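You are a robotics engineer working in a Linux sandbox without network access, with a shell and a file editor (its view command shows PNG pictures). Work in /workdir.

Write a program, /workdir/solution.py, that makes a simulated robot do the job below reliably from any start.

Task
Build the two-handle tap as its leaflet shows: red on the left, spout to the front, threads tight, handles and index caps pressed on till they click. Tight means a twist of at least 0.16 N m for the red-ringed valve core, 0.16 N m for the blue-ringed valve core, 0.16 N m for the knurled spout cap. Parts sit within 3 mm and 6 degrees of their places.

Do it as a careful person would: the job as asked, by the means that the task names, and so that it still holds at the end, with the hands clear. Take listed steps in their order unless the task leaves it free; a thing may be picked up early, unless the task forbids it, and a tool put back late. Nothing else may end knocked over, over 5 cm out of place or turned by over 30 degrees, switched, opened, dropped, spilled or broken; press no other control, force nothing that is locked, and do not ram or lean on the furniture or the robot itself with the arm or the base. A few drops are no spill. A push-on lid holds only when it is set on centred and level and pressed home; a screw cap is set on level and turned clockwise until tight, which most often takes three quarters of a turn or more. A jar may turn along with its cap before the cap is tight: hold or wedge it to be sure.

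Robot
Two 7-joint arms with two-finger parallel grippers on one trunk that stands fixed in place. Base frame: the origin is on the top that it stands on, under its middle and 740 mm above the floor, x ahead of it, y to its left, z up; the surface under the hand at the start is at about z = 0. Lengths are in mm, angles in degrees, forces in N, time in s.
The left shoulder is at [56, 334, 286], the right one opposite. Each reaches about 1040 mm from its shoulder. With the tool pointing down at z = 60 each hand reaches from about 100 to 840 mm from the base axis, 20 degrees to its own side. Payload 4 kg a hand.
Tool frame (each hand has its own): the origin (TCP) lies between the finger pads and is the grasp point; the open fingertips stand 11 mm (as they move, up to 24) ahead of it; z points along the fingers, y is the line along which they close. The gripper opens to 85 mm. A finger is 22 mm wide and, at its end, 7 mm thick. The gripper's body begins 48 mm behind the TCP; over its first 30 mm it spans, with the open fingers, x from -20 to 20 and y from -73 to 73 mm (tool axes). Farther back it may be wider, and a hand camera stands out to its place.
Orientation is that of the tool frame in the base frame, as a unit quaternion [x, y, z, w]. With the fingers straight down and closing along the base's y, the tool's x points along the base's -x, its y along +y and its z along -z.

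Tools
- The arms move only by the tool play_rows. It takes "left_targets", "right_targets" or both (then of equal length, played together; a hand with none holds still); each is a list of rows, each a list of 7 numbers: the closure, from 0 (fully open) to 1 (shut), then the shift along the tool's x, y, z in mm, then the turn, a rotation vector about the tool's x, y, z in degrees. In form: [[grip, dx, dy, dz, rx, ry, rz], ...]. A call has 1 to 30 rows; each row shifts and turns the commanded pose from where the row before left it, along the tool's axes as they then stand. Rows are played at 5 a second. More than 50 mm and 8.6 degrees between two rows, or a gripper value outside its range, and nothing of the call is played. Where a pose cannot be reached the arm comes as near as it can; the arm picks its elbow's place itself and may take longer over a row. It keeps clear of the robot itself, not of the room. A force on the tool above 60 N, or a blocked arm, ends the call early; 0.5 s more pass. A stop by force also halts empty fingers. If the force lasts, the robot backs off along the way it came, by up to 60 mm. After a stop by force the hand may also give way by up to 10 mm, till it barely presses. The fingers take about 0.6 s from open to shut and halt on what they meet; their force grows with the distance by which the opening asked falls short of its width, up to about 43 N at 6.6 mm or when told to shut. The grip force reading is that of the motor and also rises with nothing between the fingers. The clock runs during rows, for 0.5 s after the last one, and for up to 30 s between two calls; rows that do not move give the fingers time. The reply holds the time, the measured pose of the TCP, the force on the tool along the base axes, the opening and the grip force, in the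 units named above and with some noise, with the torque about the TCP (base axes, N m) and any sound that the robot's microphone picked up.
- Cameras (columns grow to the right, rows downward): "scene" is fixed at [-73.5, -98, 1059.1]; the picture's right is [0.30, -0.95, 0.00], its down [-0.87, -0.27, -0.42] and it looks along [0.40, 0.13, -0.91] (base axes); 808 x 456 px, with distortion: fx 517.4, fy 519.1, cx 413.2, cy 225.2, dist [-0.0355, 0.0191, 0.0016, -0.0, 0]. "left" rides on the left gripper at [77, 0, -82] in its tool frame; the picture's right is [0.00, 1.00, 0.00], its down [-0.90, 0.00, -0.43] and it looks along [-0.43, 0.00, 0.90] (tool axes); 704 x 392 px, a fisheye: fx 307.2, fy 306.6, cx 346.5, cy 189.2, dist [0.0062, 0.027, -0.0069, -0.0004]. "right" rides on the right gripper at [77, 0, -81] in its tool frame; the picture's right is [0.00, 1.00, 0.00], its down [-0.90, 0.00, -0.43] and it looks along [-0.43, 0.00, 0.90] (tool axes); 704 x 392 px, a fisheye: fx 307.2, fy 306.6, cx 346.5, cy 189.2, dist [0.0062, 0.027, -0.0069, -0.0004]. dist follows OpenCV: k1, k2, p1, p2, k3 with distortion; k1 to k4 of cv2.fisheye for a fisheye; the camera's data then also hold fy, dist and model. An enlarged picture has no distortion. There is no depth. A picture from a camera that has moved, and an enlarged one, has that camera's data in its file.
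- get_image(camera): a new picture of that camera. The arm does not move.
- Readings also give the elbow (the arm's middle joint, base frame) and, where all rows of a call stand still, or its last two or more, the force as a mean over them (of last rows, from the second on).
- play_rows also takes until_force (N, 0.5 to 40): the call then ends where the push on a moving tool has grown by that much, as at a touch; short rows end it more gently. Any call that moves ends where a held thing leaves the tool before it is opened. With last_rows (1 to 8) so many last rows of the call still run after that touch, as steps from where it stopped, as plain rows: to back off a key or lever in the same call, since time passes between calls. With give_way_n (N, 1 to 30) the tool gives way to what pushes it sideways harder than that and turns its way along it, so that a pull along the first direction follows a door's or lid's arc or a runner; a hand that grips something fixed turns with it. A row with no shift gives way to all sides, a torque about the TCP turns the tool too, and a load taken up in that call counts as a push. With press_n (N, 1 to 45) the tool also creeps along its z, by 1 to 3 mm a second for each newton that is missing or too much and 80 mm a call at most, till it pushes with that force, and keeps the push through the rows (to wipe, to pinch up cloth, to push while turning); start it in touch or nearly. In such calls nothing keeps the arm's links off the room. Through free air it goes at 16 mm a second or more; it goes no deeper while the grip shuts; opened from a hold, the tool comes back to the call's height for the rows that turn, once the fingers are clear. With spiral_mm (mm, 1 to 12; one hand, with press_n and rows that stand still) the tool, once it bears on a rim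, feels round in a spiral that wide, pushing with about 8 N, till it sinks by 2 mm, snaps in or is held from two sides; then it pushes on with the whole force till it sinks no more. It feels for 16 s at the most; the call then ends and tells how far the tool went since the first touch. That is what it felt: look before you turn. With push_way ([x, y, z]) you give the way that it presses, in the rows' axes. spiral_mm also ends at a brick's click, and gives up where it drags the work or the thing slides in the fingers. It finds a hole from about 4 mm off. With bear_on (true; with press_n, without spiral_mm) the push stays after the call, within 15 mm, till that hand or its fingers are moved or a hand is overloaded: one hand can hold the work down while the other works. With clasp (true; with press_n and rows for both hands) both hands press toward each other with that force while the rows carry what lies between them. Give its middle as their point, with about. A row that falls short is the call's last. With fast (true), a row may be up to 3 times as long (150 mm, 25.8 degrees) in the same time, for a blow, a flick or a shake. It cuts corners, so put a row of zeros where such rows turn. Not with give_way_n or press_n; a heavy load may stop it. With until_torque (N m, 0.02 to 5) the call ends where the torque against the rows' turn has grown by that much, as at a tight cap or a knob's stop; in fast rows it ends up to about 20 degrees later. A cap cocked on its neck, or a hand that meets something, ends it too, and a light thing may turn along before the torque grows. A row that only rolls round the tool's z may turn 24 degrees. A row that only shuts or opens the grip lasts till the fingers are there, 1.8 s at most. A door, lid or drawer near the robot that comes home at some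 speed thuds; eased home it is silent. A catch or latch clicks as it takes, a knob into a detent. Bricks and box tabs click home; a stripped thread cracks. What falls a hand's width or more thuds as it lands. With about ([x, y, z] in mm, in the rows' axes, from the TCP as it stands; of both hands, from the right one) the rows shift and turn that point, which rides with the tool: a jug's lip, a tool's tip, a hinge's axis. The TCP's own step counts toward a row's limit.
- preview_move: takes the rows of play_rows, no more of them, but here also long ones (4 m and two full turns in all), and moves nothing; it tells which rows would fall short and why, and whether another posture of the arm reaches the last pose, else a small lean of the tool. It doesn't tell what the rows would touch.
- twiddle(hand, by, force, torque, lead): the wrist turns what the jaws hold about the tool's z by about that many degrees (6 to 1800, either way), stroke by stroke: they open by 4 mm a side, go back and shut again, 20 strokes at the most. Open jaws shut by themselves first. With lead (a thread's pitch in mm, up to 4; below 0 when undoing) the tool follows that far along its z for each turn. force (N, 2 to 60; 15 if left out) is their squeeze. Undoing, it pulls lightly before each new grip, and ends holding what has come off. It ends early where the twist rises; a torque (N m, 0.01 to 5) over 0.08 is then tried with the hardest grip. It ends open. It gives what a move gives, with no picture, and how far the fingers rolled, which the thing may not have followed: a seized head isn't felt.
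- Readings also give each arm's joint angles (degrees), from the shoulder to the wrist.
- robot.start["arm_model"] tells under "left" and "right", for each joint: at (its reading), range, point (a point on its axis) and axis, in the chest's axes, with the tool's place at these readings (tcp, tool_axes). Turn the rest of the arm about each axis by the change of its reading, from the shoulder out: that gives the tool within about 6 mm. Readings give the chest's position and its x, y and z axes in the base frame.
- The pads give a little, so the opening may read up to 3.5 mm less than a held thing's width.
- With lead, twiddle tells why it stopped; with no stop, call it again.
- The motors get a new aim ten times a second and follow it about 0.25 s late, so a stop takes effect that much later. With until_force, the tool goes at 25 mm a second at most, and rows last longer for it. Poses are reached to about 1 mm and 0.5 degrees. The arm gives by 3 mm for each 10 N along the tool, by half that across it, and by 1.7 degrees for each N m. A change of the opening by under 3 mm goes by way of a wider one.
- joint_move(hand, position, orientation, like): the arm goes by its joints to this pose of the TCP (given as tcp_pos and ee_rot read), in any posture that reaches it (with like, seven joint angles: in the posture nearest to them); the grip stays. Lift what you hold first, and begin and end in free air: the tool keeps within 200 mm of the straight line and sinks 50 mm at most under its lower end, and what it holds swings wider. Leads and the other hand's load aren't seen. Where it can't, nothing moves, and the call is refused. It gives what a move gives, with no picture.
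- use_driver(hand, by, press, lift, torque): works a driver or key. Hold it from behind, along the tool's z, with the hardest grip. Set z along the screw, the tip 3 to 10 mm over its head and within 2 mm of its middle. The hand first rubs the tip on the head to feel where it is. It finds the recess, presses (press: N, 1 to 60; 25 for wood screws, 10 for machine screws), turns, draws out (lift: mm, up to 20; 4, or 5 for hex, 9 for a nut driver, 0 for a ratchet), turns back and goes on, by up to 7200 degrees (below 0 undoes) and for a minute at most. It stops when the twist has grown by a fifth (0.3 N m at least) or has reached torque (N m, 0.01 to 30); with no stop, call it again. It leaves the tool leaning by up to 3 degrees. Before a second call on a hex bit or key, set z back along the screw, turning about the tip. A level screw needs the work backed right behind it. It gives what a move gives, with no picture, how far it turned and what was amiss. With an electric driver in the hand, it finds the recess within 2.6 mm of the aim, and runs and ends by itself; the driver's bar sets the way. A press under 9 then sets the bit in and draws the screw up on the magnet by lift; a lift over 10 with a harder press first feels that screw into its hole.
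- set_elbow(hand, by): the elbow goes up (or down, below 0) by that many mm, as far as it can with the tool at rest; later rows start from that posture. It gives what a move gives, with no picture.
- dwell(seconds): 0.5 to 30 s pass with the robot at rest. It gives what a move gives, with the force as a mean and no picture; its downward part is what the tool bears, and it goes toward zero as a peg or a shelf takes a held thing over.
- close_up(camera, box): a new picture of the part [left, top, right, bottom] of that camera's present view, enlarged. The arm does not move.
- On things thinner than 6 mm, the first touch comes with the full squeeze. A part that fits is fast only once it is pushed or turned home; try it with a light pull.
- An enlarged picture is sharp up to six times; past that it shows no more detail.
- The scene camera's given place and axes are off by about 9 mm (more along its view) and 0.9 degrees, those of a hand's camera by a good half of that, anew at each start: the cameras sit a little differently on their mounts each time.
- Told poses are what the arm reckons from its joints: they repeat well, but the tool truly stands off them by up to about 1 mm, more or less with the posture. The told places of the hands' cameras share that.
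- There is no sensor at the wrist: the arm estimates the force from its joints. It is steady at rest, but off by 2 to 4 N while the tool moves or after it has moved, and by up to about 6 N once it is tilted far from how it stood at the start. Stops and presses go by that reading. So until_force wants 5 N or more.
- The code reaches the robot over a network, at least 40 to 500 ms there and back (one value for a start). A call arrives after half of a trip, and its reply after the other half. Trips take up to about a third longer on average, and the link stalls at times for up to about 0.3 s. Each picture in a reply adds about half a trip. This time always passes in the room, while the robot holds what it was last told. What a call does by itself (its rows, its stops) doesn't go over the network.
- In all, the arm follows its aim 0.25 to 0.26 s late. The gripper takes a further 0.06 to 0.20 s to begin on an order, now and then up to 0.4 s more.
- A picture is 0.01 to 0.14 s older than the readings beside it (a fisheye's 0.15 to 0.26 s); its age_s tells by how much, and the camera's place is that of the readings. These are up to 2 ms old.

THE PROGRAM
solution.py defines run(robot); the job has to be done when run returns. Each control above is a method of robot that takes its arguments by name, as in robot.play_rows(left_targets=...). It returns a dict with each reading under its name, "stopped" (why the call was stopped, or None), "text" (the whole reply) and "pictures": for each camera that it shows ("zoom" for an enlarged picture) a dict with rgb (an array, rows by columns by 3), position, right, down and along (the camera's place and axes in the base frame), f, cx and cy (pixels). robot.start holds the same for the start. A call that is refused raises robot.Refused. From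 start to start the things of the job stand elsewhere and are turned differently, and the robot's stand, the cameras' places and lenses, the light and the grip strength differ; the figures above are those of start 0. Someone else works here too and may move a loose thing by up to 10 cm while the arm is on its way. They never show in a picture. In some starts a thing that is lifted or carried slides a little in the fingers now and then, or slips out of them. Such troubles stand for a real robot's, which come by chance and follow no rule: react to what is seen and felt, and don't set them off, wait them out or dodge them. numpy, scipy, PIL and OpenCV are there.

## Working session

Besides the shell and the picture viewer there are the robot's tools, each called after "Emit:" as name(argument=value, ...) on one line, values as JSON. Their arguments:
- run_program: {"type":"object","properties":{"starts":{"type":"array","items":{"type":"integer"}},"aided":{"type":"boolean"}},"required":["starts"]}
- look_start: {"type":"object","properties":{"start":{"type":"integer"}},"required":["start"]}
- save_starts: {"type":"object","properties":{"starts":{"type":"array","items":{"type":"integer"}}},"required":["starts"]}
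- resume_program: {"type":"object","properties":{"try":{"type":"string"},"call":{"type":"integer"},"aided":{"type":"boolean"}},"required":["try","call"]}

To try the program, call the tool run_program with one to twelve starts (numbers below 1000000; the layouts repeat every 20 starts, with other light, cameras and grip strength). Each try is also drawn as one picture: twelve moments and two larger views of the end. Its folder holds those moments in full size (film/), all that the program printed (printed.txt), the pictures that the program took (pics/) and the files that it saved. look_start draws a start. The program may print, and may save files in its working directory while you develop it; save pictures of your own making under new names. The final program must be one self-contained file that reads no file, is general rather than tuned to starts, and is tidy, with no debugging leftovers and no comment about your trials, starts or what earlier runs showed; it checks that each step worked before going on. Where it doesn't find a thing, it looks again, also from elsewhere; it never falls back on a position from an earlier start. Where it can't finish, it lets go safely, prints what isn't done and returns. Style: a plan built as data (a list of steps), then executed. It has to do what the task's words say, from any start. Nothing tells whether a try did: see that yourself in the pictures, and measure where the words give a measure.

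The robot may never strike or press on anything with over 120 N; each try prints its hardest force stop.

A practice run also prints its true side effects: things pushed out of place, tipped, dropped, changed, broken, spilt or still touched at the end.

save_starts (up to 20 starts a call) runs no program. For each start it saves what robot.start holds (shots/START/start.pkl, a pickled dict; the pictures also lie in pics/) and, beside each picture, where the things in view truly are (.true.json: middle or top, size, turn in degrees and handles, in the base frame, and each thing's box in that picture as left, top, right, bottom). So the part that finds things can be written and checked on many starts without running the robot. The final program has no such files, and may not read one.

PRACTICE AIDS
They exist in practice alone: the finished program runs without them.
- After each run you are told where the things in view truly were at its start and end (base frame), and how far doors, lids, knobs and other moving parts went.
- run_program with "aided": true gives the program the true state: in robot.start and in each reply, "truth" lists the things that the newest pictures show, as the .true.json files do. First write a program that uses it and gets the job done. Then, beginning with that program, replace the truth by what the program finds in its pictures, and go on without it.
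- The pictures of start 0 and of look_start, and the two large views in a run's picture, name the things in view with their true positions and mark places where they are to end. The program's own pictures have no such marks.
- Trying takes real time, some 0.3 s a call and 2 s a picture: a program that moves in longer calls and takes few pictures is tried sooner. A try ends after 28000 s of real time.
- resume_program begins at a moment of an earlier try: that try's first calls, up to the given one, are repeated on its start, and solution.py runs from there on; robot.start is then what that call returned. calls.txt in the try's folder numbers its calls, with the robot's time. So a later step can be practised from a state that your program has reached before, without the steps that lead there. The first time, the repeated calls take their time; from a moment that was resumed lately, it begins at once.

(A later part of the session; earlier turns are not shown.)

Emit:
run_program(starts=[1001], aided=true)

```text
start 1001: the program ran to its end; ended at 4884 s after 1705 calls; force stops 0; side effects: mixer shroud cold was dropped, not set down; mixer handle hot was dropped, not set down; mixer core hot was dropped, not set down; mixer spout was dropped, not set down; picture: runs/031_start1001/film.png
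truly, at the start (base frame, mm): valve seat middle [220.0, -28.0, 7.0], turned 11.0 degrees; chrome shroud middle [374.0, 386.0, 22.0], turned 176.0 degrees; valve seat middle [247.0, 22.0, 7.0], turned -112.0 degrees; chrome shroud middle [275.0, -169.0, 22.0], turned 129.0 degrees; slide ring middle [346.0, 231.0, 10.0], turned -91.0 degrees; swivel spout middle [469.0, -127.0, 40.0], turned -9.0 degrees; red-ringed valve core middle [302.0, 167.0, 23.0], turned -63.0 degrees; red-ringed cross handle middle [246.0, 241.0, 12.0], turned -113.0 degrees; red index cap middle [218.0, 331.0, 8.0], turned -117.0 degrees; blue-ringed valve core middle [116.0, -253.0, 23.0], turned 6.0 degrees; blue-ringed cross handle middle [320.0, -269.0, 12.0], turned 89.0 degrees; blue index cap middle [402.0, -303.0, 8.0], turned -114.0 degrees; knurled spout cap middle [452.0, 288.0, 10.0], turned 7.0 degrees; two-handle tap leaflet middle [618.0, 41.0, 133.0], turned -90.0 degrees; ring rest middle [346.0, 231.0, 4.0], turned -91.0 degrees
truly, at the end (base frame, mm): valve seat middle [355.0, -72.0, 51.0], turned -36.0 degrees; chrome shroud middle [355.0, -72.0, 66.0], turned 112.0 degrees; valve seat middle [355.0, 72.0, 51.0], turned -119.0 degrees; chrome shroud middle [355.0, 73.0, 66.0], turned 66.0 degrees; slide ring middle [356.0, 0.0, 55.0], turned 63.0 degrees; swivel spout middle [295.0, 0.0, 95.0], turned -90.0 degrees; red-ringed valve core middle [355.0, 72.0, 81.0], turned -16.0 degrees; red-ringed cross handle middle [-8.0, 515.0, 12.0], turned 173.0 degrees; red index cap middle [218.0, 331.0, 8.0], turned -117.0 degrees; blue-ringed valve core middle [355.0, -72.0, 81.0], turned 83.0 degrees; blue-ringed cross handle middle [320.0, -269.0, 12.0], turned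 89.0 degrees; blue index cap middle [402.0, -303.0, 8.0], turned -114.0 degrees; knurled spout cap middle [355.0, 0.0, 115.0], turned -43.0 degrees
Not done: press on the red handle; press on the blue handle;
```

```bash
cd /workdir; grep -n -E "=====|!!!!!|DROP|TWIST|MOVED" runs/031_start1001/log.txt | cut -c1-200 | head -120
```

```text
1:===== find the tap's body and its parts cpu1
60:===== put a seat into the left cup cpu71
86:===== put a seat into the right cup cpu72
103:   DROP valve seat u0.02 [222.7 -27.6 195.2]
106:!!!!! Trouble while trying to put a seat into the right cup: DROP
109:   MOVED valve seat -> [226.0, -30.0, 7.0] yaw -9.0 tilt 0
171:===== screw in the red core cpu132
189:   DROP red-ringed valve core u0.48 [327.2 121.9 194.8]
192:!!!!! Trouble while trying to screw in the red core: DROP
195:   MOVED red-ringed valve core -> [269.0, 296.0, 15.0] yaw -164.0 tilt 90
259:   MOVED red-ringed valve core -> [187.0, 157.0, 18.0] yaw -175.0 tilt 66
261:   MOVED red-ringed valve core -> [192.0, 153.0, 18.0] yaw -136.0 tilt 66
284:!!!!! Trouble while trying to screw in the red core: the red-ringed valve core is not rightly between the fingers
287:   MOVED red-ringed valve core -> [222.0, 138.0, 15.0] yaw -94.0 tilt 90
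350:   MOVED red-ringed valve core -> [216.0, -18.0, 23.0] yaw -38.0 tilt 0
383:===== screw in the blue core cpu232
401:!!!!! Trouble while trying to screw in the blue core: the blue-ringed valve core is not rightly between the fingers
404:   MOVED blue-ringed valve core -> [182.0, -125.0, 14.0] yaw -132.0 tilt 118
465:   MOVED blue-ringed valve core -> [196.0, -90.0, 18.0] yaw -14.0 tilt 66
495:   MOVED blue-ringed valve core -> [175.0, -141.0, 23.0] yaw 62.0 tilt 0
529:===== put on the left shroud cpu299
544:!!!!! Trouble while trying to put on the left shroud: the chrome shroud is not rightly between the fingers
547:   MOVED chrome shroud -> [293.0, -194.0, 21.0] yaw -104.0 tilt 93
609:   MOVED chrome shroud -> [195.0, 121.0, 22.0] yaw -75.0 tilt 0
626:!!!!! Trouble while trying to put on the left shroud: the chrome shroud is not rightly between the fingers
629:   MOVED chrome shroud -> [220.0, 101.0, 21.0] yaw -123.0 tilt 93
720:   DROP chrome shroud u0.01 [195.3 118.7 195.5]
723:!!!!! Trouble while trying to put on the left shroud: DROP
726:   MOVED chrome shroud -> [206.0, 117.0, 22.0] yaw 82.0 tilt 0
788:===== put on the right shroud cpu452
815:===== put on the slide ring cpu453
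832:   DROP slide ring u0.36 [348.9 147.6 195.2]
835:!!!!! Trouble while trying to put on the slide ring: DROP
838:   MOVED slide ring -> [361.0, 175.0, 16.0] yaw -107.0 tilt 90
906:   MOVED slide ring -> [215.0, -140.0, 3.0] yaw 99.0 tilt 180
925:!!!!! Trouble while trying to put on the slide ring: the left hand did not arrive: stopped (left hand): the held thing left the tool; the commanded pose is now the measured one
928:   MOVED slide ring -> [277.0, -95.0, 3.0] yaw 139.0 tilt 0
990:===== put on the spout cpu536
1007:   DROP swivel spout u0.09 [468.1 -61.8 194.9]
1010:!!!!! Trouble while trying to put on the spout: DROP
1013:   MOVED swivel spout -> [493.0, -61.0, 14.0] yaw 129.0 tilt 94
1056:!!!!! Trouble while trying to put on the spout: the swivel spout is not where it was
1121:   MOVED swivel spout -> [210.0, -212.0, 14.0] yaw 98.0 tilt 94
1152:   MOVED swivel spout -> [196.0, 180.0, 40.0] yaw -179.0 tilt 0
1170:!!!!! Trouble while trying to put on the spout: the swivel spout is not rightly between the fingers
1173:   MOVED swivel spout -> [193.0, 181.0, 40.0] yaw 179.0 tilt 0
1235:===== twist1 cpu701
1236:   TWIST -22.0
1265:===== turn the spout to the front cpu708
1294:===== screw on the spout cap cpu714
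1328:===== press on the red handle cpu716
1347:   DROP red-ringed cross handle u0.58 [308.5 144.4 195.4]
1350:!!!!! Trouble while trying to press on the red handle: DROP
1353:   MOVED red-ringed cross handle -> [-8.0, 515.0, 12.0] yaw 173.0 tilt 180
1390:!!!!! Trouble while trying to press on the red handle: there is no room to grip the red-ringed cross handle
1456:!!!!! Trouble while trying to press on the red handle: there is no room to grip the red-ringed cross handle
1536:!!!!! Trouble while trying to press on the red handle: the red-ringed cross handle is nowhere to be seen
1624:!!!!! Trouble while trying to press on the red handle: the red-ringed cross handle is nowhere to be seen
1722:!!!!! Trouble while trying to press on the red handle: the red-ringed cross handle is nowhere to be seen
1826:!!!!! Trouble while trying to press on the red handle: the red-ringed cross handle is nowhere to be seen
1928:!!!!! Trouble while trying to press on the red handle: the red-ringed cross handle is nowhere to be seen
2052:!!!!! Trouble while trying to press on the red handle: the red-ringed cross handle is nowhere to be seen
2122:!!!!! Trouble while trying to press on the red handle: the red-ringed cross handle is not where it was
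2123:===== take the hands away cpu1144
2126:!!!!! Not done: press on the red handle; press on the blue handle; press in the red index cap; press in the blue index cap; twist2; see that the spout is still to the front
```

View /workdir/runs/031_start1001/film.png

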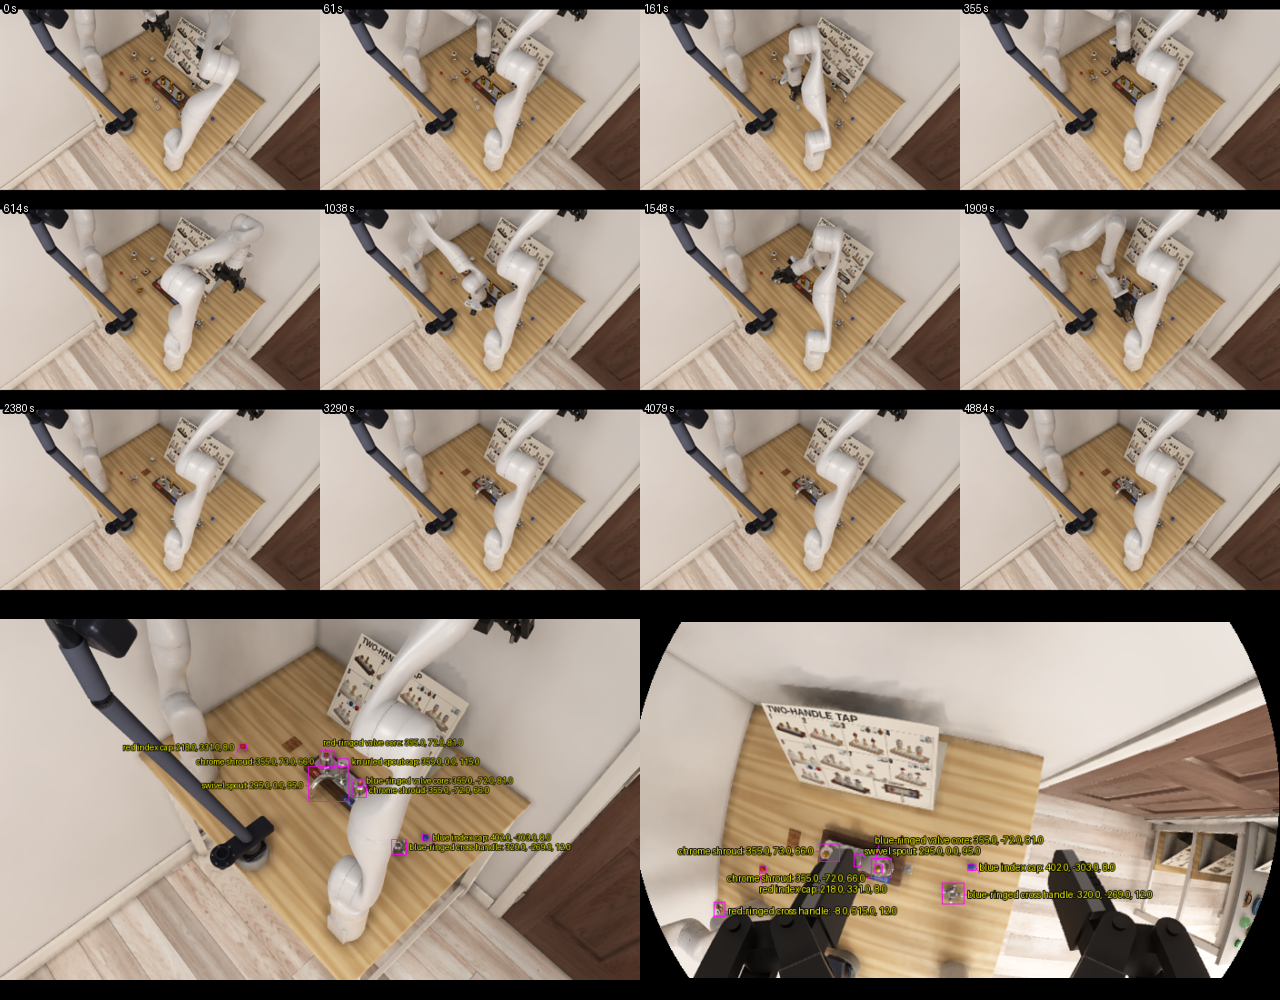

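```bash
cd /workdir; sed -n '383,406p;529,549p;609,631p' runs/031_start1001/log.txt | cut -c1-220
```

```text
===== screw in the blue core cpu232
   choose_grasp left [119.4,-253.4,27.0] yaw-0 pitch25 sw0 cost61 gap48.5 pinch[0,0,9.9] cpu2.6
  #301 rows l 1x[0.4,0,0,0] > t826 p[353.7,72.7,190.6] F[-0.3,2.5,0.6] T0.04 o48.4
  #302 jm l > t836 p[119.5,-253.8,140.2] F[0.6,0.8,1.5] T0.15 o48.4 q[71,51,-2,63,-23,75,-64]
  #303 cu l > pic114
   look_closely blue-ringed valve core [116.9,-252.6,0] yaw-6 tilt0 s1.03 q0.82 cpu0.3
   choose_grasp left [121.0,-251.7,27.0] yaw12 pitch25 sw0 cost59 gap48.5 pinch[0,0,9.9] cpu3.0
  #304 jm l > t841 p[121.0,-251.8,140.3] F[-2.4,2.0,0.1] T0.25 o48.4 q[71,47,0,71,-27,67,-71]
  #305 rows l 15x[0.4,2.0,0,4.4] until_force=9 > t844 p[120.5,-252.0,67.4] F[-1.6,1.1,0.8] T0.21 o48.4
  #306 cu l > pic115
   look_closely blue-ringed valve core [117.1,-252.5,0] yaw-8 tilt0 s1.03 q0.80 cpu0.3
  #307 rows l 9x[0.4,1.9,0,4.1] until_force=9 > t848 p[120.5,-251.3,27.1] F[-2.2,0.9,-0.6] T0.31 o48.4
  #308 rows l 1x[1.0,0,0,0] > t849 p[119.9,-252.2,27.2] F[-3.2,3.0,2.1] T0.38 o30.0
  #309 rows l 6x[1.0,-8.0,0,-17.1] > t851 p[120.1,-251.6,140.0] F[-0.9,-0.2,-1.7] T-0.04 o30.0
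   HELD blue-ringed valve core [-0.9  0.7  5.9] tilt -0 exp [-0.6 -0.   5.2]
  #310 jm l > t854 p[217.5,-77.4,139.6] F[-0.5,0.8,-1.9] T0.03 o0.0 q[51,29,0,109,-36,47,-66] heard: thud
  #311 rows l 29x[1.0,1.7,0,3.5] until_force=7 > t855 p[217.5,-77.7,139.8] F[-0.4,1.3,-1.0] T0.12 o0.0 stopped in row 1: the held thing left the tool; the commanded pose is now the measured one
   ! set_down the blue-ringed valve core is not rightly between the fingers
!!!!! Trouble while trying to screw in the blue core: the blue-ringed valve core is not rightly between the fingers
  #312 dwell r seconds=0.5 > t856 p[495.0,-237.2,650.3] F[-0.2,0.7,0.1] T-0.03 o85.3
  #313 rows l 1x[0,0,0,0] > t858 p[217.5,-77.7,139.7] F[-0.6,0.7,-1.3] T0.05 o85.3
   MOVED blue-ringed valve core -> [182.0, -125.0, 14.0] yaw -132.0 tilt 118
  #314 jm l > t861 p[355.1,-71.3,200.0] F[-0.1,1.6,0.7] T0.18 o85.3 q[54,31,0,85,0,64,-64]
  #315 cu l > pic116
===== put on the left shroud cpu299
   choose_grasp right [274.8,-168.8,36.4] yaw39 pitch-0 sw0 cost-16 gap58 pinch[0,0,12.4] cpu0.1
  #409 rows r 1x[0.3,0,0,0] > t1198 p[495.6,-237.5,649.6] F[-0.2,0.3,0.5] T0.0 o58.4
  #410 jm l > t1204 p[495.5,237.8,649.8] F[-0.9,0.3,-0.4] T0.15 o85.3 q[10,9,-4,38,1,104,0]
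  #411 jm r > t1209 p[274.5,-168.5,140.3] F[1.6,-0.1,1.7] T0.18 o58.4 q[35,10,-2,132,1,37,1]
  #412 cu r > pic149
   look_closely chrome shroud [274.9,-168.7,0] yaw3 tilt0 s0.80 q0.92 cpu0.4
   choose_grasp right [274.9,-168.7,36.4] yaw39 pitch-0 sw0 cost-18 gap58 pinch[0,0,12.4] cpu0.0
  #413 jm r > t1210 p[274.6,-168.6,140.2] F[1.6,-0.4,1.7] T0.18 o58.4 q[35,11,-2,132,1,37,1]
  #414 rows r 13x[0.3,0,0,4.9] until_force=9 > t1214 p[274.8,-168.6,76.1] F[1.0,1.6,0.3] T0.11 o58.4
  #415 cu r > pic150
   look_closely chrome shroud [275.0,-168.9,0] yaw-0 tilt0 s0.80 q0.82 cpu0.4
  #416 rows r 9x[0.3,0,0,4.4] until_force=9 > t1217 p[275.2,-168.7,36.6] F[-0.5,-1.3,1.9] T0.14 o58.4
  #417 rows r 1x[1.0,0,0,0] > t1219 p[274.8,-168.9,36.4] F[-0.5,-1.7,2.1] T0.15 o40.0
  #418 rows r 6x[1.0,0,0,-17.3] > t1221 p[275.2,-168.3,140.6] F[0.1,-1.4,0.4] T0.08 o0.0 stopped in row 6: the held thing left the tool; the commanded pose is now the measured one
!!!!! Trouble while trying to put on the left shroud: the chrome shroud is not rightly between the fingers
  #419 dwell r seconds=0.5 > t1223 p[275.2,-168.4,140.5] F[0.1,-1.4,0.6] T0.1 o0.0
  #420 rows r 1x[0,0,0,0] > t1224 p[275.2,-168.3,140.5] F[0,-1.4,0.5] T0.09 o85.3
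   MOVED chrome shroud -> [293.0, -194.0, 21.0] yaw -104.0 tilt 93
  #421 jm r > t1227 p[355.2,72.2,199.6] F[-0.3,-0.8,0.8] T-0.07 o85.3 q[53,31,0,85,0,64,-43]
  #422 cu r > pic151
   MOVED chrome shroud -> [195.0, 121.0, 22.0] yaw -75.0 tilt 0
  #472 rows r 12x[0.4,7.8,0,-4.9] > t1367 p[196.4,112.3,138.3] F[1.4,-1.2,-1.3] T0.02 o49.6
  #473 rows r 1x[0,0,0,0] > t1369 p[196.6,112.2,138.3] F[1.5,-1.1,-1.3] T0.03 o85.3
   set_down chrome shroud [195.4,120.2,0] yaw100 tilt0 s1.00 cpu1.0
   choose_grasp right [195.4,120.2,36.4] yaw76 pitch-0 sw0 cost-17 gap58 pinch[0,0,12.4] cpu0.0
  #474 rows r 1x[0.3,0,0,0] > t1370 p[196.6,112.2,138.2] F[1.2,-1.1,-1.2] T-0.01 o58.4
  #475 jm r > t1377 p[195.3,120.4,139.9] F[0.2,-0.1,0.6] T0.05 o58.4 q[72,32,-1,96,1,52,2]
  #476 cu r > pic175
   look_closely chrome shroud [194.7,120.7,0] yaw100 tilt0 s1.00 q0.88 cpu0.4
   choose_grasp right [194.7,120.7,36.4] yaw76 pitch-0 sw0 cost-17 gap58 pinch[0,0,12.4] cpu0.0
  #477 jm r > t1378 p[194.6,121.2,139.7] F[-0.6,0.2,0.4] T0.04 o58.4 q[72,32,-1,96,1,52,2]
  #478 rows r 13x[0.3,0,0,4.9] until_force=9 > t1382 p[194.4,120.8,75.9] F[-0.3,0.7,0.3] T0.04 o58.4
  #479 cu r > pic176
   look_closely chrome shroud [194.9,121.2,0] yaw100 tilt0 s1.00 q0.87 cpu0.4
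  #480 rows r 9x[0.3,0.1,0,4.4] until_force=9 > t1385 p[194.8,121.5,36.5] F[0,-0.7,0.5] T0.11 o58.4
  #481 rows r 1x[1.0,0,0,0] > t1387 p[194.8,121.6,36.8] F[0,-0.7,0.7] T0.08 o39.6
  #482 rows r 6x[1.0,0,0,-17.2] > t1389 p[194.7,121.1,140.0] F[-0.2,0.3,-0.1] T-0.05 o0.0 stopped in row 6: the held thing left the tool; the commanded pose is now the measured one
!!!!! Trouble while trying to put on the left shroud: the chrome shroud is not rightly between the fingers
  #483 dwell r seconds=0.5 > t1390 p[194.7,121.0,139.9] F[-0.1,0.1,-0.1] T-0.03 o0.0
  #484 rows r 1x[0,0,0,0] > t1392 p[194.7,121.0,139.9] F[-0.2,0.2,-0.2] T-0.01 o85.3
   MOVED chrome shroud -> [220.0, 101.0, 21.0] yaw -123.0 tilt 93
  #485 jm r > t1395 p[355.2,72.3,199.8] F[0.4,-0.4,0.1] T-0.01 o85.3 q[54,31,0,85,0,64,-33]
  #486 cu r > pic177
```

```bash
cd /workdir; cat src/80_pick.py
```

```text
# ---------------------------------------------------------------- picking up and setting down

PAD_HALF_WIDTH = 11.0
PITCHES = (0, 15, -15, 25, -25, 35, -35, 44, -44, -52, -60)     # of the hand at a part
ASIDES = (0, 4, -4, 7, -7)            # how far off the best place on the pads they may pinch
LEAST_PITCH, MOST_PITCH = -60, 42     # how far the hand can well lean just over the table


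@dataclass
class Grasp:
    """A stance at a part, the opening to come down with, and how the part will then be held."""
    stance: Stance
    gap: float
    load: Load


def pinches(part):
    """Each grip of a part as it lies, with the hand's yaws and the points between the pads."""
    for grip in part.kind.grips:
        turns = np.array(grip.turns, float)
        across = heading(turns - 90) @ part.axes.T
        points = part.foot + (grip.out * heading(turns) + grip.height * UP) @ part.axes.T
        level = abs(across[:, 2]) < 0.15
        yield grip, bearing(across[level]) + 90, points[level]
    if 45 < part.tilt < 135:
        length = part.kind.shape.height
        yield (Grip(length, length / 2, 0, spares=(22, 10), lean=0 if part.kind is SPOUT else 45),
               bearing(part.axes[:, 2]) + np.array([-90, 90]), [part.middle] * 2)


def righting_pitch(axis):
    """The hand's pitch at which an axis, given in the tool's frame, points up."""
    return np.degrees(np.arctan2(-axis[0], -axis[2]))


def place_on_pad(limits, play, aside):
    """How far across and up the pad to pinch a point so that the pad's corners stay clear.

    Each limit is a pitch of the hand with how far the corners may then reach below the point.
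    """
    across, depth = np.arange(-play, play + 1), 14.0
    for pitch, room in limits:
        cos, sin, _ = heading(pitch)
        depth = np.minimum(depth, (room - PAD_HALF_WIDTH * abs(sin) + across * sin) / cos)
    from_edge = np.minimum(depth, PAD_HALF_WIDTH - abs(across)).clip(max=5)
    best = np.clip((from_edge - abs(across) / 100).argmax() + aside, 0, len(across) - 1)
    return across[best], depth[best]


def grasp_pose(part, ground, grip, point, yaw, pitch, aside):
    """The TCP's place and axes for a pinch, what speaks against it, and the load that it gives."""
    kind, axes = part.kind, hand_axes(yaw, pitch)
    by_ends = grip not in kind.grips
    needed = 0 if by_ends else righting_pitch(part.axes[:, 2] @ axes)
    later = np.clip(needed, LEAST_PITCH, MOST_PITCH)
    tilt = 200 if by_ends else abs(needed - later)
    tips = grip.tips if abs(needed) < 5 or kind.shape.limbs else -6 if tilt > kind.steady else -2
    righted = hand_axes(yaw, later) @ axes.T
    height = kind.shape.depth(righted @ part.axes) + righted[2] @ (point - part.foot)
    limits = [(pitch, point[2] - ground - 1), (later, height - tips)]
    across, depth = place_on_pad(limits, grip.play, aside)
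    pinched = np.array([across, 0, tip_reach(grip.width) - depth])
    place = point - axes @ pinched
    load = Load(kind, grip, (part.foot - place) @ axes, axes.T @ part.axes, pinched)
    cost = 2 * tilt + 60 * (not load.ready) + 4 * max(3 - depth, 0) + 1000 * (depth < 1.4)
    return place, axes, cost, load


def choose_grasp(bench, part, hands, top=CRUISE):
    """The best grasp of a part: one to fit it with, or else one to stand it up with elsewhere."""
    best, ground = None, part.foot[2] - part.kind.shape.depth(part.axes)
    ground = min(ground, bench.board.ground(part.middle)) if part.upright else ground
    for aside, pitch, (grip, yaws, points) in product(ASIDES, PITCHES, pinches(part)):
        if abs(pitch) > grip.lean or not len(yaws):
            continue
        places, axes, costs, loads = map(np.array, zip(*(
            grasp_pose(part, ground, grip, *pinch, pitch, aside) for pinch in zip(points, yaws))))
        for spare, hand in product(grip.spares, hands):
            tolls = (costs + 3 * abs(aside) + 0.5 * abs(pitch) + abs(grip.out) - spare
                     + max(apart(part.foot, hand.chain.shoulder) - 450, 0) / 30
                     + 2 * (hand.place[2] > bench.other(hand).place[2]))
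            stance = bench.best_stance(hand, places, axes, grip.width + spare, tolls, top,
                                       skip=part, limit=best.stance.cost - 1 if best else 900)
            if stance:
                chosen = np.abs(axes - stance.axes).sum(axis=(1, 2)).argmin()
                best = Grasp(stance, grip.width + spare, loads[chosen])
        if best and best.stance.cost < -7:
            break
    if not best:
        bench.doubt(part)
        raise Trouble(f"there is no room to grip the {part.kind.name}")
    return best


def check_hold(hand, load):
    if not -6 < hand.opening - load.grip.width < 4:
        raise Trouble(f"the {load.kind.name} is not rightly between the fingers")


def come_down(hand, place):
    """Lowers an empty hand, stopping at a touch."""
    hand.go(place, pace=5, until_force=9)


def close_on(hand, part, load):
    """Shuts the fingers on a part."""
    hand.set_gap(0)
    check_hold(hand, load)
    foot = (part.foot - hand.place) @ hand.axes
    hand.load = replace(load, foot=np.array([foot[0], load.foot[1], foot[2]]))


def hover(bench, part, hands):
    """Takes the best of some hands over a loose part, ready to come down on it."""
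    top = HOVER if bench.board.ground(part.middle) else CRUISE
    grasp = choose_grasp(bench, part, hands, top)
    if abs(grasp.stance.hand.gap - grasp.gap) > 1:
        grasp.stance.hand.set_gap(grasp.gap)
    bench.travel(grasp.stance.raised_to(top))
    return grasp


def pick(bench, part):
    """Grips a loose part and lifts it; gives the hand that has it."""
    hand = hover(bench, part, bench.hands).stance.hand
    quality = look_closely(bench, hand, part)
    grasp, foot = hover(bench, part, [hand]), part.foot
    with bench.trying(grasp.stance):
        come_down(hand, grasp.stance.place + (part.kind.shape.height / 2 + 18) * UP)
        look_closely(bench, hand, part, quality - 0.2)
        if np.linalg.norm(part.foot - foot) > 5:
            raise Trouble(f"the {part.kind.name} has moved")
        come_down(hand, grasp.stance.place + part.foot - foot)
        close_on(hand, part, grasp.load)
    bench.loose.remove(part)
    if part.foot[2] == REST_TOP:
        bench.rests.append(block(part.foot, 0, REST_TOP, 36))
    hand.lift()
    check_hold(hand, hand.load)
    return hand


def free_spots(bench, hand):
    """Some roomy places on the table within a hand's easy reach, each with its cost."""
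    spots = spread_over(400, 20, *UPRIGHT[:2]) + at(bench.board.middle, 0)
    low = moved(np.array([(0, 0, 10, 60)]), spots, UPRIGHT)
    high = moved(np.array([(0, 0, 150, 130)]), spots, UPRIGHT)
    room = np.minimum.reduce([
        gaps_to_blocks(low, bench.blocks() + bench.rests), bench.room.gaps(low),
        gaps_to_blocks(high, bench.robot_blocks()), bench.room.gaps(high),
        (spots[:, :2] - bench.room.low).min(axis=1) - 120])
    stretch = abs(np.linalg.norm(spots - at(hand.chain.shoulder, 0), axis=1) - 430)
    costs = np.maximum(stretch - 110, 0) - room + np.linalg.norm(spots - hand.place, axis=1) / 50
    for _ in range(10):
        yield spots[costs.argmin()], costs.min()
        costs[np.linalg.norm(spots - spots[costs.argmin()], axis=1) < 50] = np.inf


def stance_to_let_go(bench, hand):
    """Where and how to put a hand's load on the table, as nearly upright as the hand can.

    What has to be laid down is laid so that the hand can lean over its top to stand it up.
    """
    load, kind, best = hand.load, hand.load.kind, None
    yaws = np.arange(0, 360, 20)
    spots, costs = (np.repeat(column, len(yaws), 0) for column in zip(*free_spots(bench, hand)))
    for pitch in (np.clip(righting_pitch(load.axes[:, 2]), -66, 48), *range(-66, 49, 6)):
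        axes = hand_axes(np.resize(yaws, len(spots)), pitch)
        lies = axes @ load.axes
        tilt = angle_between(lies[0, :, 2], UP)
        rest = kind.settles_at(tilt)
        places = spots + kind.shape.depth(lies[0]) * UP - axes @ load.foot
        corner = np.abs(heading(pitch)) @ (tip_reach(hand.opening), PAD_HALF_WIDTH, 0)
        fall = max(corner + 1 - places[0, 2], 0)
        tolls = (costs + 100 * bool(rest) + 3 * rest + 4 * abs(tilt - rest) + 0.2 * abs(pitch)
                 + 2 * fall ** 2)
        if rest:
            leaning = hand_axes(bearing(lies[:, :, 2]), 40)
            joints, spare = hand.chain.inverse(spots + 30 * UP, leaning)
            room = bench.clearance(hand, joints, parked(bench.other(hand)).solve()[0], 60, NO_BALLS)
            tolls += 100 * ((spare < 8) | (room < 5))
        best = bench.best_stance(hand, places + fall * UP, axes, hand.opening + 10, tolls,
                                 carried=load.balls(), limit=best.cost if best else np.inf) or best
    if not best:
        raise Trouble(f"there is no room to set down the {kind.name}")
    return best


def set_down(bench, hand):
    """Puts the held part on a free spot of the table; gives the part."""
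    stance = stance_to_let_go(bench, hand)
    bench.travel(stance.raised_to(CRUISE))
    for force in (7, 11):
        if hand.place[2] > stance.place[2] + 4:
            hand.slide(stance.place - 0.5 * UP, pace=4, until_force=force)
            check_hold(hand, hand.load)
    part = hand.held_part()
    hand.let_go()
    hand.lift(pace=10)
    hand.set_gap(85)
    if part.tilt < part.kind.steady + 3:
        bench.loose.append(Part(part.kind, at(part.foot, 0), turn("z", part.yaw)))
    elif not examine(bench, part.kind, part.foot + part.axes @ part.kind.shape.centre):
        raise Trouble(f"the {part.kind.name} is not where it was laid")
    return bench.loose[-1]


def fetch(bench, part):
    """Picks up a part as it is held for fitting, standing it up elsewhere first if need be."""
    for _ in range(5):
        hand = pick(bench, part)
        if hand.load.ready:
            return hand
        part = set_down(bench, hand)
    raise Trouble(f"the {part.kind.name} does not stand so that it can be gripped")


def free_hands(bench):
    """Brings both hands up, open and empty; what they hold is set on the table."""
    for hand in bench.hands:
        if hand.load:
            hand.rest()
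        if hand.load and hand.opening > 3:
            try:
                hand.lift(until_force=20)
            except Trouble:
                hand.let_go()
            else:
                set_down(bench, hand)
        if hand.gap < hand.opening - 3:
            hand.let_go()
        hand.load = None
        hand.lift()
        if hand.gap < 84:
            hand.set_gap(85)
```

```bash
cd /workdir; sed -n '1150,1175p;1235,1294p' runs/031_start1001/log.txt | cut -c1-200
```

```text
  #881 rows r 22x[1.0,-3.3,0,2.0] until_force=7 > t2415 p[209.4,120.6,55.4] F[2.1,-2.0,-1.3] T-0.26 o32.3
  #882 rows r 1x[0.5,0,0,0] > t2416 p[209.3,120.6,55.2] F[2.2,-1.9,-0.8] T-0.34 o42.0
   MOVED swivel spout -> [196.0, 180.0, 40.0] yaw -179.0 tilt 0
  #883 rows r 9x[0.5,8.0,0,-5.0] > t2419 p[209.9,120.4,140.2] F[1.5,-0.9,-2.1] T-0.21 o42.0
  #884 rows r 1x[0,0,0,0] > t2420 p[209.9,120.5,140.0] F[1.4,-1.3,-2.2] T-0.27 o85.3
   set_down swivel spout [195.8,121.3,0] yaw94 tilt0 s1.00 cpu0.5
   choose_grasp left [195.8,121.3,57.6] yaw4 pitch-0 sw0 cost-6 gap43 pinch[0,0,13.6] cpu0.1
  #885 rows l 1x[0.5,0,0,0] > t2422 p[495.1,237.5,649.9] F[-1.6,2.0,-1.2] T-0.01 o43.5
  #886 jm r > t2430 p[495.3,-238.0,650.7] F[-0.5,-0.2,0.7] T0.01 o85.3 q[13,9,3,38,-1,104,1]
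  #887 jm l > t2435 p[194.6,121.7,140.1] F[1.1,0.7,-0.5] T0.13 o43.5 q[53,9,-4,135,1,37,-61]
  #888 cu l > pic335
   look_closely swivel spout [197.2,120.8,0] yaw92 tilt0 s1.00 q0.64 cpu0.6
   choose_grasp left [197.2,120.8,57.6] yaw2 pitch-0 sw0 cost-9 gap43 pinch[0,0,13.6] cpu0.0
  #889 jm l > t2437 p[197.4,120.6,139.7] F[-0.5,2.1,0.6] T0.12 o43.5 q[52,9,-4,135,1,37,-60]
  #890 rows l 9x[0.5,0,0,4.5] until_force=9 > t2440 p[196.7,120.8,99.5] F[-2.6,1.2,-1.0] T0.16 o43.5
  #891 cu l > pic336
   look_closely swivel spout [197.2,120.8,0] yaw93 tilt0 s1.00 q0.64 cpu0.9
  #892 rows l 9x[0.5,0,0,4.7] until_force=9 > t2443 p[196.8,121.0,57.1] F[-1.2,3.8,-0.3] T0.12 o43.5
  #893 rows l 1x[1.0,0,0,0] > t2445 p[197.3,120.7,57.1] F[-0.5,3.5,-0.1] T0.19 o32.3
  #894 rows l 5x[1.0,0,0,-16.4] > t2447 p[197.3,121.0,139.5] F[-1.6,2.9,-1.7] T0.15 o0.0 stopped in row 5: the held thing left the tool; the commanded pose is now the measured one
!!!!! Trouble while trying to put on the spout: the swivel spout is not rightly between the fingers
  #895 dwell r seconds=0.5 > t2448 p[495.4,-237.8,650.4] F[0.6,-0.3,0.5] T0.07 o85.3
  #896 rows l 1x[0,0,0,0] > t2450 p[197.3,121.0,139.3] F[-1.3,2.3,-1.1] T0.15 o85.3
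   MOVED swivel spout -> [193.0, 181.0, 40.0] yaw 179.0 tilt 0
  #897 jm l > t2453 p[355.4,0.6,199.4] F[-1.5,0.4,0.4] T0.07 o85.3 q[48,24,0,96,0,59,-78]
  #898 cu l > pic337
===== twist1 cpu701
   TWIST -22.0
  #946 cu r > pic360
   fit_on_station swivel spout [354.1,0.7,56.4] yaw178 tilt0.0 q0.62 dz-0.6 cpu1.9
  #947 jm r > t2582 p[266.8,22.6,190.5] F[0.1,-2.2,0.1] T0.07 o85.3 q[61,21,2,104,-1,55,-73]
  #948 rows r 10x[0,0,0,5.0] until_force=9 > t2584 p[266.6,22.0,139.6] F[-0.6,-0.8,0.3] T-0.02 o85.3
  #949 rows r 1x[0.4,0,0,0] > t2586 p[266.6,21.9,139.8] F[-0.3,-1.0,1.0] T-0.03 o55.2
  #950 rows r 1x[0.5,0,0,0] > t2587 p[266.6,21.9,139.7] F[0,-0.8,1.0] T-0.04 o45.2
  #951 rows r 1x[0.6,0,0,0] > t2588 p[266.6,22.0,139.7] F[0,-0.7,1.1] T-0.04 o35.1
  #952 rows r 1x[0.7,0,0,0] > t2589 p[266.6,21.9,139.7] F[0,-0.8,0.8] T-0.06 o25.2
  #953 rows r 1x[0.8,0,0,0] > t2590 p[266.6,22.1,139.6] F[-0.2,-0.3,1.0] T0.0 o16.8
  #954 rows r 1x[0.5,0,0,0] > t2592 p[266.6,22.0,139.6] F[0,-0.5,0.7] T-0.03 o39.6
  #955 rows r 3x[0.5,0,0,-16.7] > t2593 p[266.7,21.9,190.2] F[-0.4,-1.3,0.4] T-0.06 o39.6
  #956 rows r 1x[0,0,0,0] > t2594 p[266.9,22.1,189.9] F[-0.3,-1.3,0.6] T-0.07 o85.3
  #957 jm r > t2597 p[354.9,0.8,199.5] F[0.7,-1.1,1.6] T-0.01 o84.8 q[48,24,0,96,0,59,-48]
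  #958 cu r > pic361
   fit_on_station swivel spout [354.5,0.7,57.1] yaw167 tilt0.0 q0.62 dz0.1 cpu2.3
  #959 jm r > t2602 p[271.4,34.1,190.3] F[0.1,-0.6,1.8] T0.12 o85.3 q[60,22,1,102,-1,56,-81]
  #960 rows r 10x[0,0,0,4.9] until_force=9 > t2605 p[270.9,33.5,140.3] F[-0.5,0.1,0] T0.02 o84.8
  #961 rows r 1x[0.4,0,0,0] > t2606 p[270.9,33.6,140.5] F[-0.5,0.1,0.2] T0.02 o55.2
  #962 rows r 1x[0.5,0,0,0] > t2608 p[270.9,33.6,140.5] F[-0.4,-0.2,0] T0.02 o45.2
  #963 rows r 1x[0.6,0,0,0] > t2609 p[270.9,33.6,140.4] F[0.5,-0.4,0.3] T-0.01 o35.1
  #964 rows r 1x[0.7,0,0,0] > t2610 p[271.1,33.5,141.6] F[0.3,-0.4,0.1] T-0.02 o25.2
  #965 rows r 1x[0.8,0,0,0] > t2611 p[271.0,33.6,141.4] F[0.3,-0.4,-0.1] T0.04 o17.2
  #966 rows r 1x[0.5,0,0,0] > t2612 p[271.0,33.6,141.4] F[-0.1,-0.7,0.2] T0.0 o40.0
  #967 rows r 3x[0.5,0,0,-16.4] > t2613 p[271.0,34.0,190.8] F[0.2,-0.8,1.2] T-0.12 o40.0
  #968 rows r 1x[0,0,0,0] > t2615 p[271.0,34.2,190.4] F[0.2,-0.7,1.3] T-0.13 o85.3
  #969 jm r > t2618 p[355.5,0.3,199.8] F[0.4,-1.7,1.6] T0.07 o85.3 q[48,24,-1,96,0,60,-48]
  #970 cu r > pic362
   fit_on_station swivel spout [355.0,0.8,57.4] yaw159 tilt0.0 q0.63 dz0.4 cpu2.4
===== turn the spout to the front cpu708
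  #971 cu r > pic363
   fit_on_station swivel spout [355.0,0.5,56.0] yaw159 tilt0.0 q0.50 dz-1.0 cpu1.9
  #972 jm r > t2625 p[266.4,15.0,190.2] F[0.2,-1.6,-0.3] T0.07 o85.3 q[59,20,0,105,0,55,-69]
  #973 rows r 10x[0,0,0,5.0] until_force=9 > t2628 p[266.6,15.1,139.9] F[-0.1,-0.3,0.4] T0.07 o85.3
  #974 rows r 1x[0.4,0,0,0] > t2629 p[266.7,15.1,140.1] F[0.2,0.1,0.7] T0.03 o55.2
  #975 rows r 1x[0.5,0,0,0] > t2630 p[266.7,15.1,140.1] F[0,0,0.3] T0.03 o45.2
  #976 rows r 1x[0.6,0,0,0] > t2631 p[266.6,15.1,139.9] F[0,-0.3,0] T0.01 o35.1
  #977 rows r 1x[0.7,0,0,0] > t2633 p[266.7,15.1,139.9] F[-0.1,-0.2,0] T0.01 o25.2
  #978 rows r 1x[0.8,0,0,0] > t2634 p[266.5,15.1,139.8] F[-0.4,0.4,0.2] T0.03 o16.8
  #979 rows r 1x[0.5,0,0,0] > t2635 p[266.5,15.1,139.8] F[0,0.3,0.1] T0.03 o39.6
  #980 rows r 3x[0.5,0,0,-16.7] > t2636 p[266.4,15.7,190.4] F[-0.6,-0.8,1.0] T-0.09 o39.6
  #981 rows r 1x[0,0,0,0] > t2638 p[266.0,15.2,189.8] F[-0.7,-0.3,1.3] T-0.06 o85.3
  #982 jm r > t2640 p[355.0,0.3,199.9] F[1.1,-0.8,0.1] T0.06 o85.3 q[47,24,-1,96,0,60,-48]
  #983 cu r > pic364
   fit_on_station swivel spout [354.9,0.6,57.8] yaw171 tilt0.0 q0.60 dz0.8 cpu1.6
  #984 jm r > t2644 p[264.5,0.2,190.2] F[-0.4,-0.4,1.7] T0.14 o85.3 q[58,19,-1,107,0,54,-58]
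  #985 rows r 10x[0,0,0,4.8] until_force=9 > t2646 p[264.6,0.2,142.1] F[-0.1,-0.4,0.6] T0.09 o85.3
  #986 rows r 1x[0.4,0,0,0] > t2648 p[264.6,0.2,142.0] F[-0.2,-0.4,0.4] T0.1 o55.2
  #987 rows r 1x[0.5,0,0,0] > t2649 p[264.7,0.3,142.1] F[-0.1,-0.2,0.1] T0.09 o45.2
  #988 rows r 1x[0.6,0,0,0] > t2650 p[264.7,0.2,142.0] F[0,-0.6,-0.3] T0.07 o35.1
  #989 rows r 1x[0.7,0,0,0] > t2651 p[264.7,0.3,142.0] F[0.2,-0.5,0.1] T0.08 o25.2
  #990 rows r 1x[0.8,0,0,0] > t2652 p[264.6,0.3,142.0] F[0.1,-0.6,0.1] T0.08 o16.8
  #991 rows r 1x[0.5,0,0,0] > t2654 p[264.6,0.3,141.9] F[0.4,-0.7,0.1] T0.07 o40.0
  #992 rows r 3x[0.5,0,0,-16.1] > t2655 p[264.9,0.3,190.5] F[0,0.7,0.9] T0.03 o40.0
  #993 rows r 1x[0,0,0,0] > t2656 p[264.9,0.3,190.1] F[-0.1,0.5,0.7] T0.04 o85.3
  #994 jm r > t2658 p[355.8,0.4,199.6] F[0.4,-0.4,-1.0] T0.1 o85.3 q[48,24,1,96,-1,60,-47]
  #995 cu r > pic365
   fit_on_station swivel spout [354.9,0.7,57.8] yaw-180 tilt0.0 q0.65 dz0.8 cpu2.2
===== screw on the spout cap cpu714
```

```bash
cd /workdir; cat src/85_fit.py src/90_plan.py
```

```text
# ---------------------------------------------------------------- fitting the parts

TORQUE = 0.28           # N m; well over the 0.16 that counts as tight, as the reading is rough
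LEAST_TORQUE = 0.2      # what will do if the fingers slip before that
THREAD_PITCH = 1.5
ARM_GIVE = 0.3          # mm for each N of push along the tool
SLACK = 2.5             # how far over the right height a lowered part may come to rest


@dataclass(frozen=True)
class Fitting:
    """How a part goes onto the tap.

    Its foot enters at one height, is lowered to rest and ends at home, fastened if it has to be.
    yaws are the ways in which it may be turned from the body's back.
    """
    kind: Kind
    station: float
    entry: float
    rest: float
    home: float
    fasten: object = None
    yaws: tuple = tuple(range(0, 360, 15))

    def is_home(self, part):
        return part is not None and part.foot[2] < self.home + 3


def fit_on_station(view, board, fitting, others, hides):
    """The best fit of a fitting's part anywhere along its station's axis."""
    shape = fitting.kind.shape
    solids = [(CUP, board.place(HOT), UPRIGHT), (CUP, board.place(COLD), UPRIGHT),
              (POST, board.place(MIDDLE), UPRIGHT)]
    solids += [(part.kind.shape, part.foot, part.axes) for part in others]

    def hidden(points):
        within = [solid.contains((points - foot) @ axes) for solid, foot, axes in solids]
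        return hides(points) | np.any(within, axis=0)

    def measured(z):
        foot, axes = board.place(fitting.station, z), square
        if shape.limbs:
            turned = turn("z", np.arange(0, 360 / len(fitting.yaws), 2)) @ square
            _, axes = search([view], shape, [(foot, a) for a in turned], play, hides, 1.5)[0]
        start = np.append(search([view], shape, [(foot, axes)], play, hidden)[0][0] - foot, 0)
        return refine([view], shape, lambda n: (foot + n[:3], turn("z", n[3]) @ axes),
                      (0.1, 0.1, 5, 5), hidden, start)

    play, square = spread_over(1, 0.5, *UPRIGHT[:2]), turn("z", board.yaw + fitting.yaws[0])
    poses = [(board.place(fitting.station, z), square)
             for z in np.arange(fitting.home, fitting.entry + 1)]
    likeliest = search([view], shape, poses, play, hidden)[0][0][2]
    return max(map(measured, {fitting.home, likeliest}), key=lambda fit: fit.quality)


def inspect(bench, fitting):
    """Looks for a fitting's part on its station, from more sides unless it is seen to be home.

    Gives the hand that looked and the part, if it is there.
    """
    kind, seen = fitting.kind, []
    hand = min(bench.hands, key=lambda hand: hand.place[2])
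    over = hand.board.place(fitting.station, HOVER + 10)
    others = [part for part in bench.fitted if part.kind is not kind]
    for side in (0, 70, -70):
        if side or apart(hand.place, over) > 10:
            bench.travel(Stance(hand, over, hand_axes(hand.board.yaw + side + 10 * bench.tries)))
        view = hand.look(at(over, fitting.home + kind.shape.height), 90)
        fit = fit_on_station(view, hand.board, fitting, others, hand.hides)
        part = Part(kind, fit.foot, fit.axes, fit.quality)
        if fit.quality > 0.42 and tint_share(view, part) > 0.55:
            if fitting.is_home(part):
                return hand, part
            seen.append(part)
    return hand, max(seen, key=lambda part: part.score, default=None)


def measure_load(hand):
    """Looks how the held part now sits between the fingers."""
    load = hand.load
    view = hand.look(hand.held_part().middle, 38)
    part, pinched = hand.held_part(), hand.place + hand.axes @ load.pinched
    fit = fit_held(view, load.kind.shape, part.foot, part.axes, pinched, hand.axes, hand.hides)
    if fit.quality > 0.45:
        load.foot, load.axes = (fit.foot - hand.place) @ hand.axes, hand.axes.T @ fit.axes


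def offer(bench, hand, fitting):
    """Brings the held part level and centred to just over its station."""
    def poses(z, yaws):
        axes = turn("z", yaws) @ hand.load.axes.T
        return hand.board.place(fitting.station, z) - axes @ hand.load.foot, axes

    load = hand.load
    top = max(HOVER, fitting.entry + 30 + load.foot[2])
    lowered = poses(fitting.rest + 6, hand.board.yaw + np.array(fitting.yaws))
    stance = bench.best_stance(hand, *lowered, load.grip.width + 10, top=top)
    if not stance:
        raise Trouble(f"the {hand.side} hand cannot bring the {load.kind.name} to its place")
    bench.travel(stance.raised_to(top))
    check_hold(hand, load)
    measure_load(hand)
    if not load.ready:
        raise Trouble(f"the {load.kind.name} has shifted between the fingers")
    yaw = bearing(stance.axes @ load.axes[:, 0])
    hand.go(*poses(fitting.entry + 4, yaw), pace=5, until_force=9)


def lower(hand, fitting):
    """Lowers the held part till it rests, feeling for the way if it catches on a rim."""
    def left():
        return hand.held_part().foot[2] - fitting.rest

    for feeling in (False, False, True):
        if feeling:
            hand.play([STILL] * 3, press_n=10, spiral_mm=4)
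        hand.slide(hand.aim - (left() + 3) * UP, pace=3, until_force=8)
        check_hold(hand, hand.load)
        if left() > SLACK:
            measure_load(hand)
        if left() < SLACK:
            return
    raise Trouble(f"the {fitting.kind.name} does not go onto its place")


def twiddle(hand):
    """Turns a threaded part on; gives how far the fingers rolled and whether it became tight."""
    reply = hand.take(hand.call("twiddle", hand=hand.side, by=1500, force=25, torque=TORQUE,
                                lead=THREAD_PITCH))
    hand.aim_here()
    hand.gap, hand.load = hand.opening, None
    rolled = re.search(r"fingers rolled: -?([\d.]+)", reply["text"])
    slipped = re.search(r"strokes slip, at about ([\d.]+) N m", reply["text"])
    twist = TORQUE if "rose to the torque" in reply["text"] else float(slipped[1]) if slipped else 0
    return float(rolled[1]) if rolled else 0.0, twist >= LEAST_TORQUE


def screw_tight(hand, fitting):
    """Screws the held part down till it is tight, and is so again with a new grip."""
    grip, height = hand.load.grip, min(hand.held_part().foot[2], fitting.rest)
    was_tight = False
    for _ in range(7):
        place = hand.board.place(fitting.station,
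                                 max(height, fitting.home + 1) + grip.tips + tip_reach(grip.width))
        if np.linalg.norm(hand.place - place) > 1.5 or angle_between(hand.axes[:, 2], -UP) > 1.5:
            hand.let_go()
            hand.go(place, hand_axes(bearing(hand.axes[:, 0])), pace=3)
        rolled, tight = twiddle(hand)
        if tight and was_tight and rolled < 500:
            return
        was_tight, height = tight, height - THREAD_PITCH * rolled / 360
    raise Trouble(f"the {fitting.kind.name} does not become tight")


def press_home(hand, fitting):
    """Lets go of the part and presses it on with the shut fingertips till it clicks.

    Fingers that still gripped it could lever it out again as the push eases.
    """
    hand.let_go()
    hand.lift()
    hand.set_gap(0)
    top = fitting.home + fitting.kind.shape.height
    home = hand.board.place(fitting.station, top + tip_reach(0))
    for force in (20, 35):
        hand.go(home + 10 * UP, hand_axes(bearing(hand.axes[:, 0])), pace=5, until_force=9)
        hand.slide(home, pace=2, until_force=7)
        hand.play([STILL] * 10, press_n=force)
        short = hand.place[2] - home[2]
        hand.play([(0, 0, -ARM_GIVE * force / 3, 0, 0, 0)] * 3)
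        hand.aim_here()
        hand.go(home + 10 * UP, pace=3)
        sounds = re.findall(r"snap|click|pop", " ".join(re.findall(r"heard:.*", hand.heard)))
        if sounds and sounds[-1] != "pop":
            return
    if sounds or short > 1:
        raise Trouble(f"the {fitting.kind.name} does not click home")


def fit_part(bench, fitting):
    """Puts one part on the tap, or finishes one that is there already, and checks it."""
    kind = fitting.kind
    hand, part = inspect(bench, fitting) if bench.lacks(kind) and bench.tries else (None, None)
    if not part:
        if bench.lacks(kind):
            seek(bench, kind)
        station = bench.board.place(fitting.station)
        hand = fetch(bench, min(bench.stock(kind), key=lambda part: apart(part.foot, station)))
        offer(bench, hand, fitting)
    elif fitting.fasten or not fitting.is_home(part):
        grasp = choose_grasp(bench, replace(part, foot=part.foot + 2 * UP), [hand], HOVER)
        hand.set_gap(grasp.gap)
        bench.travel(grasp.stance.raised_to(HOVER + 20))
        with bench.trying(grasp.stance):
            come_down(hand, grasp.stance.place - 2 * UP)
            close_on(hand, part, grasp.load)
    if hand.load:
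        hand.heard = ""
        lower(hand, fitting)
        if fitting.fasten:
            fitting.fasten(hand, fitting)
        hand.let_go()
        hand.lift()
        hand.set_gap(85)
        _, part = inspect(bench, fitting)
    if not fitting.is_home(part):
        raise Trouble(f"the {kind.name} is not seen in its place")
    bench.fitted.append(part)
    bench.wanted.remove(kind)


def centre_spout(bench, fitting):
    """Checks that the spout points to the front, and brings it there between the fingers if not."""
    for _ in range(8):
        hand, spout = inspect(bench, replace(fitting, entry=fitting.home))
        if not spout:
            raise Trouble("the spout is not seen on its post")
        bench.fitted = [part for part in bench.fitted if part.kind is not SPOUT] + [spout]
        off = wrap(hand.board.yaw + fitting.yaws[0] - spout.yaw)
        if abs(off) < 2:
            return
        yaw = spout.yaw + np.clip(off, -12, 12)
        arch = spout.foot + 90 * heading(yaw) + 84 * UP
        stance = bench.best_stance(hand, np.array([arch, arch]), hand_axes((yaw, yaw + 180)), 85,
                                   top=HOVER, skip=spout)
        if not stance:
            raise Trouble("there is no room to turn the spout")
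        bench.travel(stance.raised_to(HOVER))
        with bench.trying(stance):
            come_down(hand, stance.place)
        for gap in (55, 45, 35, 25, 15, 40):
            hand.set_gap(gap)
        free_hands(bench)
    raise Trouble("the spout does not stay to the front")


# ---------------------------------------------------------------- the plan

TRIES = 10
SETBACKS = (Trouble, ValueError, IndexError, cv2.error)     # the last three: a senseless picture
SQUARE = (0, 90, 180, 270)
SPOUT_TO_FRONT = Fitting(SPOUT, MIDDLE, 114.5, 57, 57, yaws=(180,))

# Each step: what it is called, what does it, and with what.
PLAN = [
    ("find the tap's body and its parts", get_ready),
    ("put a seat into the left cup", fit_part, Fitting(VALVE_SEAT, HOT, 70, 65, 44)),
    ("put a seat into the right cup", fit_part, Fitting(VALVE_SEAT, COLD, 70, 65, 44)),
    ("screw in the red core", fit_part, Fitting(RED_CORE, HOT, 70, 62.7, 58, screw_tight)),
    ("screw in the blue core", fit_part, Fitting(BLUE_CORE, COLD, 70, 62.7, 58, screw_tight)),
    ("put on the left shroud", fit_part, Fitting(CHROME_SHROUD, HOT, 105, 44, 44)),
    ("put on the right shroud", fit_part, Fitting(CHROME_SHROUD, COLD, 105, 44, 44)),
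    ("put on the slide ring", fit_part, Fitting(SLIDE_RING, MIDDLE, 114.5, 58, 52)),
    ("put on the spout", fit_part, SPOUT_TO_FRONT),
    ("turn the spout to the front", centre_spout, SPOUT_TO_FRONT),
    ("screw on the spout cap", fit_part,
     Fitting(SPOUT_CAP, MIDDLE, 114.5, 110.7, 105, screw_tight)),
    ("press on the red handle", fit_part,
     Fitting(RED_HANDLE, HOT, 105, 92, 90, press_home, SQUARE)),
    ("press on the blue handle", fit_part,
     Fitting(BLUE_HANDLE, COLD, 105, 92, 90, press_home, SQUARE)),
    ("press in the red index cap", fit_part,
     Fitting(RED_INDEX, HOT, 115, 109.3, 108, press_home)),
    ("press in the blue index cap", fit_part,
     Fitting(BLUE_INDEX, COLD, 115, 109.3, 108, press_home)),
    ("see that the spout is still to the front", centre_spout, SPOUT_TO_FRONT),
]


def carry_out(bench, title, action, *arguments):
    """Tries a step till it has worked; tells whether it has."""
    for bench.tries in range(TRIES):
        try:
            free_hands(bench)
            action(bench, *arguments)
            return True
        except SETBACKS as trouble:
            print(f"Trouble while trying to {title}: {trouble}")
    return False


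def run(robot):
    bench = Bench(robot, [step[2].kind for step in PLAN if step[1] is fit_part])
    left = list(PLAN)
    while left and carry_out(bench, *left[0]):
        left.pop(0)
    if bench.room:
        carry_out(bench, "take the hands away", Bench.park_both)
    print("Not done: " + "; ".join(step[0] for step in left) if left else "The tap is built.")
```

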